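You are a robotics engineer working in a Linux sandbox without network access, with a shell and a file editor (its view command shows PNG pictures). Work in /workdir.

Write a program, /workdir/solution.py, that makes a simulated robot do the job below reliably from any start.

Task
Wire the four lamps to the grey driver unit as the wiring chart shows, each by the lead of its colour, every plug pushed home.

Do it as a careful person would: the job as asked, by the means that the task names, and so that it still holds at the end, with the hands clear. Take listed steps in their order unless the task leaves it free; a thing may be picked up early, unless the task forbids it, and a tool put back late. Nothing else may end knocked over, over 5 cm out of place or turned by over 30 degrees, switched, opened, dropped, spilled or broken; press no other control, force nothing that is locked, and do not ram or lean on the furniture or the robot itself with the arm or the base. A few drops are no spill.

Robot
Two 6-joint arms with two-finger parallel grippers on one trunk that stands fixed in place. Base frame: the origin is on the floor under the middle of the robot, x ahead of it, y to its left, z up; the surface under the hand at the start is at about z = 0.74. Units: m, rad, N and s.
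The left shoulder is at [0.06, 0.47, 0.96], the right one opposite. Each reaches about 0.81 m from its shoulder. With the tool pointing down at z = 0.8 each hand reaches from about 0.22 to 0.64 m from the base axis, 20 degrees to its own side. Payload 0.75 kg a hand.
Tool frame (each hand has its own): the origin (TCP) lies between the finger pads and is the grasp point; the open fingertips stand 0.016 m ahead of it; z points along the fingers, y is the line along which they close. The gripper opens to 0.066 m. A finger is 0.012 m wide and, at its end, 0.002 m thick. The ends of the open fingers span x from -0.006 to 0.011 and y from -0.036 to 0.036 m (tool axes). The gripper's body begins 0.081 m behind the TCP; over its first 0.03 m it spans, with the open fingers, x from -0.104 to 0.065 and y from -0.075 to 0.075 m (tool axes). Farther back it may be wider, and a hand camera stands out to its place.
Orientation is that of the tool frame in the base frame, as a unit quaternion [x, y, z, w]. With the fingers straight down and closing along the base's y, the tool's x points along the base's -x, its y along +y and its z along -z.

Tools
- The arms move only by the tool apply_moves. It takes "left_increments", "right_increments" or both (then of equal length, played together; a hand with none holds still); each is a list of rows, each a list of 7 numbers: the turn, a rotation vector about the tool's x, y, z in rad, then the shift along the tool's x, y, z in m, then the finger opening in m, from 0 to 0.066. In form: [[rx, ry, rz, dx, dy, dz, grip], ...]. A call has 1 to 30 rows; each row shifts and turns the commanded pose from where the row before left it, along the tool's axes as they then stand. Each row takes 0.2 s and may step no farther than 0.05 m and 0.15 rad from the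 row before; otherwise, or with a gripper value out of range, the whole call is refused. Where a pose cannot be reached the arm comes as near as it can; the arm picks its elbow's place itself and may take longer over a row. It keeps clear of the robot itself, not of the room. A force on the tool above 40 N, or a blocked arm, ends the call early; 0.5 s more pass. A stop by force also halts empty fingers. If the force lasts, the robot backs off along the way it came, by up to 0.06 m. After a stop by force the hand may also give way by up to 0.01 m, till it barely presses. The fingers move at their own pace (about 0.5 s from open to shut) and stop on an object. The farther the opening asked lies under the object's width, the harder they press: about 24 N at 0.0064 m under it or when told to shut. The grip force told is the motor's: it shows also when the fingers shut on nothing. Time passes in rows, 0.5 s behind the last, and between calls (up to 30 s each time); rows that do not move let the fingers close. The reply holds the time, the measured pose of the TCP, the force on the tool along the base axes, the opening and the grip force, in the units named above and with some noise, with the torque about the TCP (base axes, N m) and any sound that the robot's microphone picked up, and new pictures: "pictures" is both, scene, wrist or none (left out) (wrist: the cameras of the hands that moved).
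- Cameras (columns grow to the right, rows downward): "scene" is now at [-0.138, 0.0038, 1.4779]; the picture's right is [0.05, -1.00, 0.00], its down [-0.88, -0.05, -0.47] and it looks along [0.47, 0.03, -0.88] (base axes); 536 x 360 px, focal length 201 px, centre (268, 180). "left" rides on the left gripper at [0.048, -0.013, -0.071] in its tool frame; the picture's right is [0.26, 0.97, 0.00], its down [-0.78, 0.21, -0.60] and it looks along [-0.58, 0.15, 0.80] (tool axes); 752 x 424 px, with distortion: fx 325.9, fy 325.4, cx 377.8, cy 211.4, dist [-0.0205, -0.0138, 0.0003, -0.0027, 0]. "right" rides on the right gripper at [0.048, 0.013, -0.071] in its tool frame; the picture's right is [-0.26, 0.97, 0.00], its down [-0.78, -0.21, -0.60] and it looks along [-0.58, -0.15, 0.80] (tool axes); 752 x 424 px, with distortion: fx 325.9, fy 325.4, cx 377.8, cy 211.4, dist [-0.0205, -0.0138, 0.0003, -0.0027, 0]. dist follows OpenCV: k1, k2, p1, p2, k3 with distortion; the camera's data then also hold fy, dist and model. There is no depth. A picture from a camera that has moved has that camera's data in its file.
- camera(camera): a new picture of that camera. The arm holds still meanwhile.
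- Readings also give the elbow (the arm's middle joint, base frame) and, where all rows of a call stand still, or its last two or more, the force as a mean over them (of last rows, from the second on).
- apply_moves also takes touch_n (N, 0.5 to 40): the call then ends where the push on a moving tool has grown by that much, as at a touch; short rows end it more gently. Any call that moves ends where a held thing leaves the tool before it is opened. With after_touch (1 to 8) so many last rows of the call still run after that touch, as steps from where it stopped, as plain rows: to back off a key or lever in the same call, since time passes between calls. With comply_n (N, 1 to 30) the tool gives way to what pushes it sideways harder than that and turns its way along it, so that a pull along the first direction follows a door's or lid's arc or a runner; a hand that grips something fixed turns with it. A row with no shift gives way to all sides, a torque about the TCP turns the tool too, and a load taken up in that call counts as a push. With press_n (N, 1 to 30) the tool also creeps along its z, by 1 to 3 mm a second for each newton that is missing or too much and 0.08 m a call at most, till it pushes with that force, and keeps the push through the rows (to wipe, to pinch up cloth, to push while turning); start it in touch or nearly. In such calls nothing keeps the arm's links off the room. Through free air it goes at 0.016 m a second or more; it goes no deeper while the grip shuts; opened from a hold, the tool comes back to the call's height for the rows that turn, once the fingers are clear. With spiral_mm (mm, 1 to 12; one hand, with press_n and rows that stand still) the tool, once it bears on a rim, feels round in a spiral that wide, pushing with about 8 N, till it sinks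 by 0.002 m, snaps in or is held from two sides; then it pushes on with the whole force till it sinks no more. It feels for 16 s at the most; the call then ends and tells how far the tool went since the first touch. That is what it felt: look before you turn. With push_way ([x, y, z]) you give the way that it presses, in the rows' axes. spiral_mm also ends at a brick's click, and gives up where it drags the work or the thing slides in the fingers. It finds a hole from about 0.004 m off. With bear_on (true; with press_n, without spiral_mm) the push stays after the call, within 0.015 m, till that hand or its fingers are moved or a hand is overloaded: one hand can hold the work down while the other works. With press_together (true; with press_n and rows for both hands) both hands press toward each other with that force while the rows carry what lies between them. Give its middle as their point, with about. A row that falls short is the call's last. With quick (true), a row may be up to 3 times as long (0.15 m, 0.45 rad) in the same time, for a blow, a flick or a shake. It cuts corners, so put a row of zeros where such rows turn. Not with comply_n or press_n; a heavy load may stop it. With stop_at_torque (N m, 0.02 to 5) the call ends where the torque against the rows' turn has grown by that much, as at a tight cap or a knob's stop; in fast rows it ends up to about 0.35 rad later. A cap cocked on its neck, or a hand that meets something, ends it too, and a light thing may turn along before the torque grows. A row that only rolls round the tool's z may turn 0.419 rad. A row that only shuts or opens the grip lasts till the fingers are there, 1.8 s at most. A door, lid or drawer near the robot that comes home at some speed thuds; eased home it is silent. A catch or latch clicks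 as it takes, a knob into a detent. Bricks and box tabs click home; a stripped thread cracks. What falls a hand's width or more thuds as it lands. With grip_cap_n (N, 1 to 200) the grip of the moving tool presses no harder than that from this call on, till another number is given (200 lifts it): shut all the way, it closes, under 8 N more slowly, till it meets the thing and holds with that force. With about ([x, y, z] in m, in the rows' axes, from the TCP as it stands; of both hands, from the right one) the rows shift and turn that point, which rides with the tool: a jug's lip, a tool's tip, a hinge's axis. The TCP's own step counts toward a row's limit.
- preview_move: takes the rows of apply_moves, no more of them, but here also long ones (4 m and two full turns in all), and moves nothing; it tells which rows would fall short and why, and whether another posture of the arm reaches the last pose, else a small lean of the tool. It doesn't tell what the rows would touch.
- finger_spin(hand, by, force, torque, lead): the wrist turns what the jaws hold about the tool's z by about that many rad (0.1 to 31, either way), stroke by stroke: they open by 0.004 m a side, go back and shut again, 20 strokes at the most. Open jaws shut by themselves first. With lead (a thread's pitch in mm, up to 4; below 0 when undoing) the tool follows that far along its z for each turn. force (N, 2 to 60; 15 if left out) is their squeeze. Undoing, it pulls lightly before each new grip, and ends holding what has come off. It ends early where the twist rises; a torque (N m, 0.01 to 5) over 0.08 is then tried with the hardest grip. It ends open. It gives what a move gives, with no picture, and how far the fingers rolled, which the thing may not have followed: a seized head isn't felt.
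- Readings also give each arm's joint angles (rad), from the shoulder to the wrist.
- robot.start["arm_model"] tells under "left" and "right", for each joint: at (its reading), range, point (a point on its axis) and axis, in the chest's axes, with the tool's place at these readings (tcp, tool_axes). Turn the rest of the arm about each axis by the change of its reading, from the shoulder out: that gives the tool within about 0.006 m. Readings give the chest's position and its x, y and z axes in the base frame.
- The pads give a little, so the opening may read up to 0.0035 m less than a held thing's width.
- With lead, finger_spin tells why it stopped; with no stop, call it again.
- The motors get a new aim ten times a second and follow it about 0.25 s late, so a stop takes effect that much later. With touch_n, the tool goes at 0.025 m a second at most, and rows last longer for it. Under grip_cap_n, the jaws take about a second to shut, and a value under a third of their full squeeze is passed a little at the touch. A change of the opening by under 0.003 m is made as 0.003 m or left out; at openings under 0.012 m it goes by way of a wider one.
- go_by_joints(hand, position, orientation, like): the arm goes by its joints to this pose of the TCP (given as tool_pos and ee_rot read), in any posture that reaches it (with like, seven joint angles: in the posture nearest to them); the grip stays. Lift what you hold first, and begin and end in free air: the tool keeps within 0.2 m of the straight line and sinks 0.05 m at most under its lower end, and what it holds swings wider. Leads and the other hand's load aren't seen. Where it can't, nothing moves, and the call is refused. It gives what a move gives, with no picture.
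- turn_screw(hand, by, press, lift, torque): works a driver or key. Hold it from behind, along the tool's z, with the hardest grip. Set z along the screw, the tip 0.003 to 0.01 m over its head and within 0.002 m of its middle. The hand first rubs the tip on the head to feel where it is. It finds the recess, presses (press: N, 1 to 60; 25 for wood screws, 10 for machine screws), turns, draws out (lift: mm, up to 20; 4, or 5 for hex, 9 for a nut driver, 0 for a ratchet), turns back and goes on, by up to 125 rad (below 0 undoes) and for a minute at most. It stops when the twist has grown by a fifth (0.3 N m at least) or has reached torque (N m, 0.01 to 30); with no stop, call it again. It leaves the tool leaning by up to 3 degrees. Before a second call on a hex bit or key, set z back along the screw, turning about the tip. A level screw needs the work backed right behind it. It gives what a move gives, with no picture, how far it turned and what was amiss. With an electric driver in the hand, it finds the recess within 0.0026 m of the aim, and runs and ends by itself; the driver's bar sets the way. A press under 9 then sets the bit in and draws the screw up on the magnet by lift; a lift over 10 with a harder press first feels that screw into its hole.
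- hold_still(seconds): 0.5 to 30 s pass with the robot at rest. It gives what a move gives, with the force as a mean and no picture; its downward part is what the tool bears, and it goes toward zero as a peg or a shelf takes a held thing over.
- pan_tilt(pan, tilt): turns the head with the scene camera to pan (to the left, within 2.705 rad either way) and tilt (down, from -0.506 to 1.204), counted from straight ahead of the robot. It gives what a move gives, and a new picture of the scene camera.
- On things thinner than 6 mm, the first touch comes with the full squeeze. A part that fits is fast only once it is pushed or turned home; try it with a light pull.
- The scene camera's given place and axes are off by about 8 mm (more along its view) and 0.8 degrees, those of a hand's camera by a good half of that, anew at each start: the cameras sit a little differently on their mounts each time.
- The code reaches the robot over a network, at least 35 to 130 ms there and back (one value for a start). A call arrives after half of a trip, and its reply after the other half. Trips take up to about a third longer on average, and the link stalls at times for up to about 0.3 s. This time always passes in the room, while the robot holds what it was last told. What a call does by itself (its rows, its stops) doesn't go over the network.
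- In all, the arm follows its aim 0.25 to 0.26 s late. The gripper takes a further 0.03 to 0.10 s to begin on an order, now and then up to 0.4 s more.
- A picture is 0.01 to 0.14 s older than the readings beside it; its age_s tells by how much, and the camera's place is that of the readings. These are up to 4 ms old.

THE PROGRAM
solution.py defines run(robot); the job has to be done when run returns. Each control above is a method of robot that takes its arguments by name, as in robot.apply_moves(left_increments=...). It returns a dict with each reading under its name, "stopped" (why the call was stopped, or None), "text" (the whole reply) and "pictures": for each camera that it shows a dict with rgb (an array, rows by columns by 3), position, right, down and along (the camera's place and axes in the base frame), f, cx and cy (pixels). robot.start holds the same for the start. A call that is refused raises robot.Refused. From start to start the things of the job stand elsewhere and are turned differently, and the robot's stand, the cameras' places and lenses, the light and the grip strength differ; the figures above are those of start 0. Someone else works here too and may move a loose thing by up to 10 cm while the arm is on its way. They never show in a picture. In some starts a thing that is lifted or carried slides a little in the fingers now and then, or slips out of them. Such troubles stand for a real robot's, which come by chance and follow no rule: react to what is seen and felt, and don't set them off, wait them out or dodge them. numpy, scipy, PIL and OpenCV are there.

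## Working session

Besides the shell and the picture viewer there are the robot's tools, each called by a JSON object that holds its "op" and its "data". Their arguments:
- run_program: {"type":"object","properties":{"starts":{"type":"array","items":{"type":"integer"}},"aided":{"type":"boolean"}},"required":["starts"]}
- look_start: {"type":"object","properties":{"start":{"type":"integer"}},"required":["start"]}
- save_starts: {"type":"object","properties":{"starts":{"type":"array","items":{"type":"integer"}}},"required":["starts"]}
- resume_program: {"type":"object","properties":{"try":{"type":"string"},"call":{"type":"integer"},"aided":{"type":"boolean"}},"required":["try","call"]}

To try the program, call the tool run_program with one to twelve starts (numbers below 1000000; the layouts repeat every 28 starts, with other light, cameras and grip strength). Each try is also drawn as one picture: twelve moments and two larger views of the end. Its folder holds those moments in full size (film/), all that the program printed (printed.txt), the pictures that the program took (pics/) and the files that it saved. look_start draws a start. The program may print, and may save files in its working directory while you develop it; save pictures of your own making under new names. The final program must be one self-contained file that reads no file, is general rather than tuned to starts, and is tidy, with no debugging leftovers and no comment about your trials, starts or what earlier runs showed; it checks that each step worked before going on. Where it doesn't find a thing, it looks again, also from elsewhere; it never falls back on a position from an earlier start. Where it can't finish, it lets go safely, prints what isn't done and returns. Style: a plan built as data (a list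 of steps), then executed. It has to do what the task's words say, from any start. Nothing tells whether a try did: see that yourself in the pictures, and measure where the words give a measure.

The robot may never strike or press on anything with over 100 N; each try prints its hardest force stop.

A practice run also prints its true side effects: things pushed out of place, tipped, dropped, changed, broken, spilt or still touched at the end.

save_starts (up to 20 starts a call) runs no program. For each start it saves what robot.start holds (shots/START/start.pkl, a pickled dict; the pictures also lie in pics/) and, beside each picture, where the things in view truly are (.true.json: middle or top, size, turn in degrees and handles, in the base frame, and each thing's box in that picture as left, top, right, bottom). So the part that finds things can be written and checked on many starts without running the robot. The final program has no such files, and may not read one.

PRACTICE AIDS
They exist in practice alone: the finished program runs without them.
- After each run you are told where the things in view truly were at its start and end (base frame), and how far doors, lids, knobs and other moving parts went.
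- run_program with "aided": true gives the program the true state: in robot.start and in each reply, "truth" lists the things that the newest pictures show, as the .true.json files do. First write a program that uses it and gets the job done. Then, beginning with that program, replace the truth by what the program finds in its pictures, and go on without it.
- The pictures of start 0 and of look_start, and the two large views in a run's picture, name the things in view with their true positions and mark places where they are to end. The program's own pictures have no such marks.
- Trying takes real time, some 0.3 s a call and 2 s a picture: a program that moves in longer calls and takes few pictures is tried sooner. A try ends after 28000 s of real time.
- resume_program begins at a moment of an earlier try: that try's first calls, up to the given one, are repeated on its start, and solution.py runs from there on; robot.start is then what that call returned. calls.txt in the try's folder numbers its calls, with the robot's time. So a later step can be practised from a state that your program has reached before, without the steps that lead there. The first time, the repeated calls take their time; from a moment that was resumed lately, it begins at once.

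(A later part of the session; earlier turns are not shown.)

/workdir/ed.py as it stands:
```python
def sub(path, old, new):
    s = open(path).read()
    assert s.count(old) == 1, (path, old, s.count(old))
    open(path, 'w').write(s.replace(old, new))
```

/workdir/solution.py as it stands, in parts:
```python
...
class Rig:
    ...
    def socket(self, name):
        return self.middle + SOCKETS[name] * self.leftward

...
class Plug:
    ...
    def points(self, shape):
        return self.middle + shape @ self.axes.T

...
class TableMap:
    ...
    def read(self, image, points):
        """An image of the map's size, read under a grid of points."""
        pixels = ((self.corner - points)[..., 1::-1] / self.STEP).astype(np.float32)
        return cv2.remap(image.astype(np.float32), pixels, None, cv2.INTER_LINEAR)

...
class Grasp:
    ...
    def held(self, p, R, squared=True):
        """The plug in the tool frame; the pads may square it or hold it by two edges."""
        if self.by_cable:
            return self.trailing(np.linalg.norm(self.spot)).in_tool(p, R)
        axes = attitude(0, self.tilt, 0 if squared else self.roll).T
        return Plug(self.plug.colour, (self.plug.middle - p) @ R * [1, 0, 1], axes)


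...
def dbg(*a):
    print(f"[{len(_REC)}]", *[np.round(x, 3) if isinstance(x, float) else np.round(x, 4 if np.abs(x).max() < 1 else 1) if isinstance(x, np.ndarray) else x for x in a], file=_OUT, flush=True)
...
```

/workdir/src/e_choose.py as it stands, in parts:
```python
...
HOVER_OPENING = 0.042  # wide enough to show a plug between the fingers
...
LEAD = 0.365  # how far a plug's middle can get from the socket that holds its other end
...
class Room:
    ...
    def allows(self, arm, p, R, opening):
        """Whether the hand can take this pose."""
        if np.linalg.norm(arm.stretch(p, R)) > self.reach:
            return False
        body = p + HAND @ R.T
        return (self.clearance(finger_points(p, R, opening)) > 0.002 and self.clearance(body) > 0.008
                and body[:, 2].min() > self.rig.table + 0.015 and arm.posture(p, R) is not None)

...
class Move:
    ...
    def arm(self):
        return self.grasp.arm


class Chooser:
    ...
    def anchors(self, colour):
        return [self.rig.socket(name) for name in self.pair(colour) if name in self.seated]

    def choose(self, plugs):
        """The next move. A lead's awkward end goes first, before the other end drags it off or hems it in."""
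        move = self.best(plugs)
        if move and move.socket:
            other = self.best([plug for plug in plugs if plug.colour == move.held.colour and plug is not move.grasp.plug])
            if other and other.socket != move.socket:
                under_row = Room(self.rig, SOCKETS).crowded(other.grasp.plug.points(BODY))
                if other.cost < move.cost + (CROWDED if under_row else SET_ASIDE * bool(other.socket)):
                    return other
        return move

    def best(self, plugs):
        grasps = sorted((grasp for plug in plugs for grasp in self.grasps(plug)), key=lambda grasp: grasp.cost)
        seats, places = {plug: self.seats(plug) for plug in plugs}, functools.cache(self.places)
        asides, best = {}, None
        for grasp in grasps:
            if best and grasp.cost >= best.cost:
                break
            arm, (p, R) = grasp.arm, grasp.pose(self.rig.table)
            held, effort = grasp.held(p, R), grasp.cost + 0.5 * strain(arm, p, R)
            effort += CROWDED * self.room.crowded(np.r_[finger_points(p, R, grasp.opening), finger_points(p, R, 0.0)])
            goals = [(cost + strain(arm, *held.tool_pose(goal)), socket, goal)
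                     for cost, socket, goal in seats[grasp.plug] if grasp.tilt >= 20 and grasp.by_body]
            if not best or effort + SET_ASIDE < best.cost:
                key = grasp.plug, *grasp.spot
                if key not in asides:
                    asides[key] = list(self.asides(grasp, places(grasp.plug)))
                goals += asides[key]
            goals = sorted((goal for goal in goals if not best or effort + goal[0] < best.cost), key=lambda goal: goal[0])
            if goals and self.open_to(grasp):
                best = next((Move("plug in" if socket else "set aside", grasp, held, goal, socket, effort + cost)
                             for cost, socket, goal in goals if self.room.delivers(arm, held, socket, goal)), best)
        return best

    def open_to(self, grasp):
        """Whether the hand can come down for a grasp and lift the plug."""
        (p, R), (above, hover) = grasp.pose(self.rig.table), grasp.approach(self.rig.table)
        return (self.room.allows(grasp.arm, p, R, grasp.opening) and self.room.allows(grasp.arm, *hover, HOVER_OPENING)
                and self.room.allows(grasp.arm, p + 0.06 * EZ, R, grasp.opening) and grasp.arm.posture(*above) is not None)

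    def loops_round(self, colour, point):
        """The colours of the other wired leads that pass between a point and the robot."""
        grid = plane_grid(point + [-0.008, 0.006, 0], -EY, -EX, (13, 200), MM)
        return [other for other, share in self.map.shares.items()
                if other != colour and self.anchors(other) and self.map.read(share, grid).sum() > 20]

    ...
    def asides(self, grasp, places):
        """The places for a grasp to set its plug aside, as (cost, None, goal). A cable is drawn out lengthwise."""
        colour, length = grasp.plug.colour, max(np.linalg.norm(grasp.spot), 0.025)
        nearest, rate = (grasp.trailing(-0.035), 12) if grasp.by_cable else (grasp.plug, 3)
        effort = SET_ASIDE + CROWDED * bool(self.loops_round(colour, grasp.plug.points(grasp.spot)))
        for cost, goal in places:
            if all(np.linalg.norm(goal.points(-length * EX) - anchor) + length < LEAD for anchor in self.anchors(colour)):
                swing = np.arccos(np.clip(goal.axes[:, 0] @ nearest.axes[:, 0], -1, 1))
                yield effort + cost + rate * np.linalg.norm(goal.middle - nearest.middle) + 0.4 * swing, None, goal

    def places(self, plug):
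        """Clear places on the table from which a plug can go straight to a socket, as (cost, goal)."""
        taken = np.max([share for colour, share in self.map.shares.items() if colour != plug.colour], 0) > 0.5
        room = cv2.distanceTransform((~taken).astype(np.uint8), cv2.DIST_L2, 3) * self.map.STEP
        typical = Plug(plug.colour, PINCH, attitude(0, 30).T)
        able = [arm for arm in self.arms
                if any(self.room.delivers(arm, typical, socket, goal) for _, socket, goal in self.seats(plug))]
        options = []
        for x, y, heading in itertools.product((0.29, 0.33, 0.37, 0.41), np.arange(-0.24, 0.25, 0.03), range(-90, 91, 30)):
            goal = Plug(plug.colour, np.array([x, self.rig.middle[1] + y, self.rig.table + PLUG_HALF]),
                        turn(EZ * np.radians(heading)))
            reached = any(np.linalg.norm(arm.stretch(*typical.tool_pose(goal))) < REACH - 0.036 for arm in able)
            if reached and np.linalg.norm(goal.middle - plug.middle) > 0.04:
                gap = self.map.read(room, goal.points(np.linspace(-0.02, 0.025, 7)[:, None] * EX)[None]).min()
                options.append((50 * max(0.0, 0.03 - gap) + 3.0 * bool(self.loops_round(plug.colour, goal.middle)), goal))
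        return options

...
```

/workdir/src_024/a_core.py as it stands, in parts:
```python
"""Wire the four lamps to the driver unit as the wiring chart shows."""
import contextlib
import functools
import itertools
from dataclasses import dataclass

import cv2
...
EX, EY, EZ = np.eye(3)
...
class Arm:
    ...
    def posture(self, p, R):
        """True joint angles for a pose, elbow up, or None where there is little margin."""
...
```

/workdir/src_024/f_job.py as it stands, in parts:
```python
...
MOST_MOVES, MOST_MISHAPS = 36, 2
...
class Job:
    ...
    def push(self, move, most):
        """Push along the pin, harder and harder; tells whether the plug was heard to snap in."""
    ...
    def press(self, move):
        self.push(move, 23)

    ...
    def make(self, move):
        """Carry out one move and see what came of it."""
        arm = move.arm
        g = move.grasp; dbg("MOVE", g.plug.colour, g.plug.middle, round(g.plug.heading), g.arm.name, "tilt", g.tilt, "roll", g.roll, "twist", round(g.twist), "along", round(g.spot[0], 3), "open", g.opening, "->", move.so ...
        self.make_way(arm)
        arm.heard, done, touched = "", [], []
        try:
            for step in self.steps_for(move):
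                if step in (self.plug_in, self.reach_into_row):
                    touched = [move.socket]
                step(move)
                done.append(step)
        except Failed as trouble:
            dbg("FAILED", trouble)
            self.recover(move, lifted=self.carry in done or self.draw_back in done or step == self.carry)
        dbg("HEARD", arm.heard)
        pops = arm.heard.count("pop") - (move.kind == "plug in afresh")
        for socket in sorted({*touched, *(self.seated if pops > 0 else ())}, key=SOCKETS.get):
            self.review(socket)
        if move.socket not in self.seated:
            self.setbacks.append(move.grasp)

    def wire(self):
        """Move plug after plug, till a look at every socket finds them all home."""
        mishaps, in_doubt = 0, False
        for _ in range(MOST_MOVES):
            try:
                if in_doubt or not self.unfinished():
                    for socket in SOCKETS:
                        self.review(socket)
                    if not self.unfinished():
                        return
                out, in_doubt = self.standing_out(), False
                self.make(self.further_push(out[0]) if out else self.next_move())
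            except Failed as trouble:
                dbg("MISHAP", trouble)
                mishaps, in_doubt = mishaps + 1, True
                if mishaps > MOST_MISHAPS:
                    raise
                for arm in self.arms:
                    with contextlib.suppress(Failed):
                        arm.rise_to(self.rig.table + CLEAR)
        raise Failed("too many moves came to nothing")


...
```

View /workdir/v/a.png

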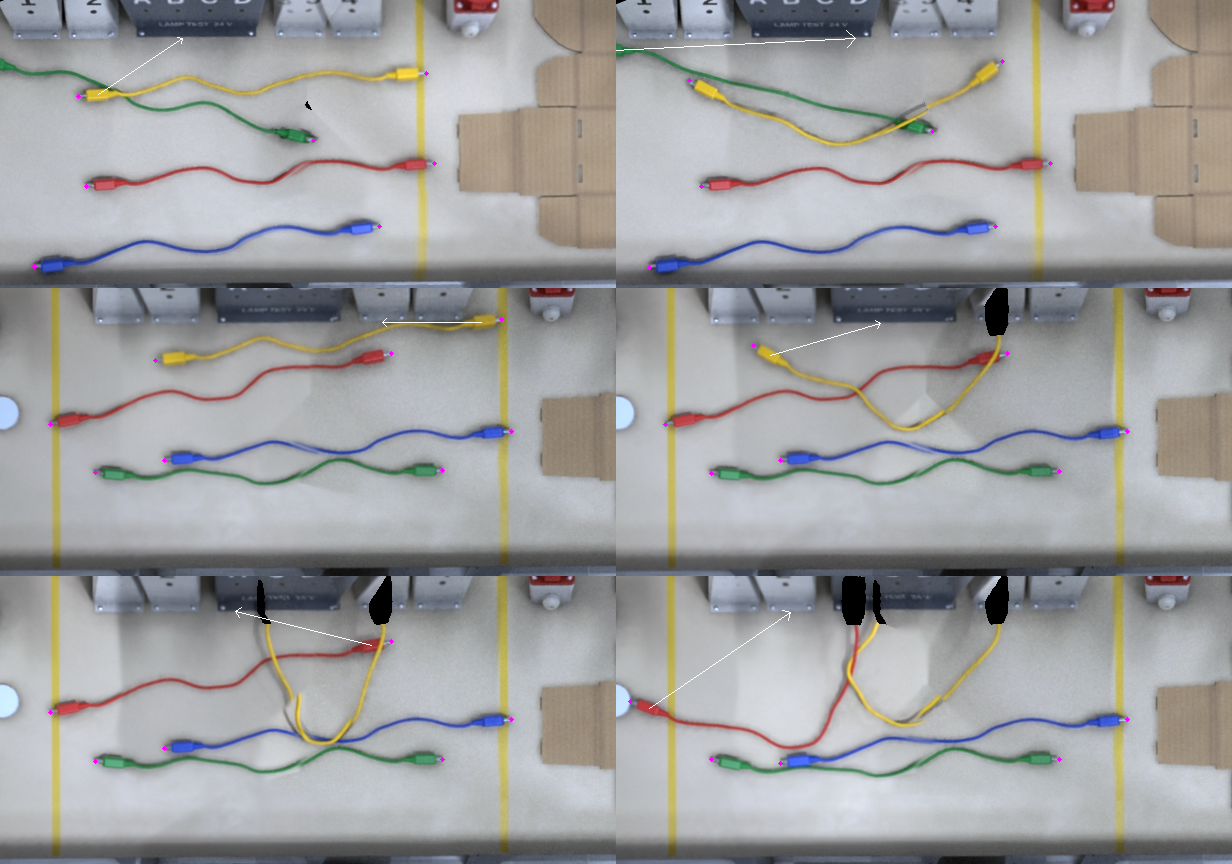

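```bash
cd /workdir && head -c 700 runs/027_start91/calls.txt; ls runs/027_start91 | grep -v map; python - <<'E'
from ed import sub
sub('src/f_job.py','self.push(move, 23)','self.push(move, 20)')
sub('src/f_job.py','''            dbg("FAILED", trouble)
''','''            dbg("FAILED", trouble)
            print(f"Gave up a move of the {move.held.colour} lead ({move.kind}): {trouble}.")
''')
sub('src/f_job.py','''                if mishaps > MOST_MISHAPS:
                    raise
''','''                if mishaps > MOST_MISHAPS:
                    raise
                print(f"Looking everything over again: {trouble}.")
''')
E
cat > final.sh <<'E'
#!/bin/sh
cat src/[a-y]_*.py | grep -v -E '^\s*(g = move.grasp; )?(dbg|keep|show_map)\(' > solution.py; python -m py_compile solution.py && echo built
E
chmod +x final.sh && ./final.sh && wc -l solution.py && grep -n -E 'dbg|keep\(|show_map|open\(|pickle' solution.py; awk 'length>120{print FILENAME": "FNR": "length}' solution.py; python - <<'E'
import ast,re
s=open('solution.py').read(); t=ast.parse(s)
names=set()
for n in ast.walk(t):
    if isinstance(n,(ast.FunctionDef,ast.ClassDef)): names.add(n.name)
    if isinstance(n,ast.Name) and isinstance(n.ctx,ast.Store): names.add(n.id)
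    if isinstance(n,ast.Attribute) and isinstance(n.ctx,ast.Store): names.add(n.attr)
    if isinstance(n,ast.arg): names.add(n.arg)
    if isinstance(n,ast.alias): names.add(n.name.split('.')[-1] if not n.asname else n.asname)
print('used once:',[n for n in names if len(re.findall(r'\b'+n+r'\b',s))<2])
for f in ast.walk(t):
    if isinstance(f,ast.FunctionDef):
        st={n.id for n in ast.walk(f) if isinstance(n,ast.Name) and isinstance(n.ctx,ast.Store)}|{a.arg for a in f.args.args}; ld={n.id for n in ast.walk(f) if isinstance(n,ast.Name) and isinstance(n.ctx,ast.Load)}
        if st-ld-{'_','self'}: print(f.name,st-ld-{'_','self'})
E
```

```text
1 3.2 s apply_moves
2 5.7 s apply_moves
3 6.5 s apply_moves
4 9.5 s apply_moves
5 10.3 s apply_moves
6 13.4 s apply_moves
7 14.2 s apply_moves
8 17.5 s apply_moves
9 18.3 s apply_moves
10 23.4 s apply_moves
11 24.1 s apply_moves
12 27.2 s apply_moves
13 28.0 s apply_moves
14 30.8 s apply_moves
15 31.6 s apply_moves
16 35.5 s apply_moves
17 36.3 s apply_moves
18 39.3 s apply_moves
19 40.1 s apply_moves
20 45.0 s apply_moves
21 45.8 s apply_moves
22 52.5 s apply_moves
23 53.3 s apply_moves
24 56.0 s apply_moves
25 56.8 s apply_moves
26 64.1 s apply_moves
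27 67.1 s apply_moves
28 67.8 s apply_moves
29 73.9 s apply_moves
30 74.7 s apply_moves
31 78.3 s apply_moves
32 79.1 s apply_moves
33 82.7 scalls.txt
film
film.png
kept.pkl
out.txt
pics
printed.txt
rec.pkl
solution.py
built
1489 solution.py
solution.py: 920: 122
solution.py: 944: 122
solution.py: 954: 123
solution.py: 981: 122
solution.py: 993: 123
solution.py: 999: 122
used once: []
```

```bash
cd /workdir && python - <<'E'
from ed import sub
f='src/e_choose.py'
sub(f,'''            other = self.best([plug for plug in plugs if plug.colour == move.held.colour and plug is not move.grasp.plug])
''','''            first = move.grasp.plug
            other = self.best([plug for plug in plugs if plug.colour == first.colour and plug is not first])
''')
sub(f,'''            goals = sorted((goal for goal in goals if not best or effort + goal[0] < best.cost), key=lambda goal: goal[0])
''','''            goals = sorted((goal for goal in goals if not best or effort + goal[0] < best.cost),
                           key=lambda goal: goal[0])
''')
sub(f,'''        return (self.room.allows(grasp.arm, p, R, grasp.opening) and self.room.allows(grasp.arm, *hover, HOVER_OPENING)
                and self.room.allows(grasp.arm, p + 0.06 * EZ, R, grasp.opening) and grasp.arm.posture(*above) is not None)
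''','''        poses = (p, R, grasp.opening), (*hover, HOVER_OPENING), (p + 0.06 * EZ, R, grasp.opening)
        return all(self.room.allows(grasp.arm, *pose) for pose in poses) and grasp.arm.posture(*above) is not None
''')
sub(f,'''            if all(np.linalg.norm(goal.points(-length * EX) - anchor) + length < LEAD for anchor in self.anchors(colour)):
''','''            pinch = goal.points(-length * EX)
            if all(np.linalg.norm(pinch - anchor) + length < LEAD for anchor in self.anchors(colour)):
''')
sub(f,'''        for x, y, heading in itertools.product((0.29, 0.33, 0.37, 0.41), np.arange(-0.24, 0.25, 0.03), range(-90, 91, 30)):
''','''        for x, y, heading in itertools.product((0.29, 0.33, 0.37, 0.41), np.arange(-0.24, 0.25, 0.03),
                                               range(-90, 91, 30)):
''')
sub(f,'''                options.append((50 * max(0.0, 0.03 - gap) + 3.0 * bool(self.loops_round(plug.colour, goal.middle)), goal))
''','''                looped = bool(self.loops_round(plug.colour, goal.middle))
                options.append((50 * max(0.0, 0.03 - gap) + 3.0 * looped, goal))
''')
sub('src/a_core.py','''"""Wire the four lamps to the driver unit as the wiring chart shows."""
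''','''"""Wire the four lamps to the driver unit as the wiring chart shows.

The hand cameras find the driver and the lamps by their labels, which also calibrates the arms, and read the
chart. Then, plug by plug: survey the table, choose a move, carry out its list of steps and look at the socket.
"""
''')
E
./final.sh && awk 'length>120{print FILENAME": "FNR": "length}' solution.py; rm -rf src_028 && cp -r src src_028 && cp solution.py final_028.py; timeout 300 python t32.py 027_start83:184 027_start92:63 | cut -c1-170; sed -n '/^    def steps_for/,$p' solution.py
```

```text
built
83 184 4 3BD green [ 0.333 -0.037] -75 left t20 r0 w-48 spot[-95.  29.  -1.] -> None [0.37  0.098] 60 cost 2.8 7.7 0.6s
92 63 4  yellow [ 0.488 -0.217] -83 right t20 r24 w0 spot[-2. -0. -0.] -> 3 [ 0.487 -0.093] 0 cost 3.0 3.0 1.7s
    def steps_for(self, move):
        take = [self.hover, self.look_at_plug, self.reach_down, self.grip, self.carry]
        return {"plug in": take + [self.plug_in, self.let_go],
                "set aside": take + [self.lay_down, self.let_go, self.rise],
                "press": [self.reach_into_row, self.grip, self.press, self.let_go],
                "plug in afresh": [self.reach_into_row, self.grip, self.draw_back, self.plug_in, self.let_go],
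                }[move.kind]

    def recover(self, move, lifted):
        """After a step that failed: lay the plug back if it is in the air, and take the hand up."""
        arm = move.arm
        steps = [self.rise] if arm.grip else [self.let_go, self.rise]
        if lifted and not arm.grip and arm.opening > EMPTY and arm.pose[0][2] > self.rig.table + 0.025:
            move.goal = move.grasp.plug
            steps = [self.carry, self.lay_down] + steps
            if move.socket and np.linalg.norm(self.tip_gap(move, self.rig.socket(move.socket))) < 0.025:
                steps = [self.draw_back] + steps
        for step in steps:
            with contextlib.suppress(Failed):
                step(move)

    def make(self, move):
        """Carry out one move and see what came of it."""
        arm = move.arm
        self.make_way(arm)
        arm.heard, done, touched = "", [], []
        try:
            for step in self.steps_for(move):
                if step in (self.plug_in, self.reach_into_row):
                    touched = [move.socket]
                step(move)
                done.append(step)
        except Failed as trouble:
            print(f"Gave up a move of the {move.held.colour} lead ({move.kind}): {trouble}.")
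            self.recover(move, lifted=self.carry in done or self.draw_back in done or step == self.carry)
        pops = arm.heard.count("pop") - (move.kind == "plug in afresh")
        for socket in sorted({*touched, *(self.seated if pops > 0 else ())}, key=SOCKETS.get):
            self.review(socket)
        if move.socket not in self.seated:
            self.setbacks.append(move.grasp)

    def wire(self):
        """Move plug after plug, till a look at every socket finds them all home."""
        mishaps, in_doubt = 0, False
        for _ in range(MOST_MOVES):
            try:
                if in_doubt or not self.unfinished():
                    for socket in SOCKETS:
                        self.review(socket)
                    if not self.unfinished():
                        return
                out, in_doubt = self.standing_out(), False
                self.make(self.further_push(out[0]) if out else self.next_move())
            except Failed as trouble:
                mishaps, in_doubt = mishaps + 1, True
                if mishaps > MOST_MISHAPS:
                    raise
                print(f"Looking everything over again: {trouble}.")
                for arm in self.arms:
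                    with contextlib.suppress(Failed):
                        arm.rise_to(self.rig.table + CLEAR)
        raise Failed("too many moves came to nothing")


def run(robot):
    job = Job(robot)
    left, right = job.arms
    plan = [("find the rig with the left hand", job.learn_arm, left),
            ("find the rig with the right hand", job.learn_arm, right),
            ("read the wiring chart", job.read_wiring),
            ("wire the lamps", job.wire)]
    for name, step, *arguments in plan:
        try:
            step(*arguments)
        except (Failed, robot.Refused) as trouble:
            print(f"Could not {name}: {trouble}. Sockets without a plug pushed home:", *job.unfinished())
            break
    for arm in job.arms:
        with contextlib.suppress(Failed, robot.Refused):
            job.park(arm)
```

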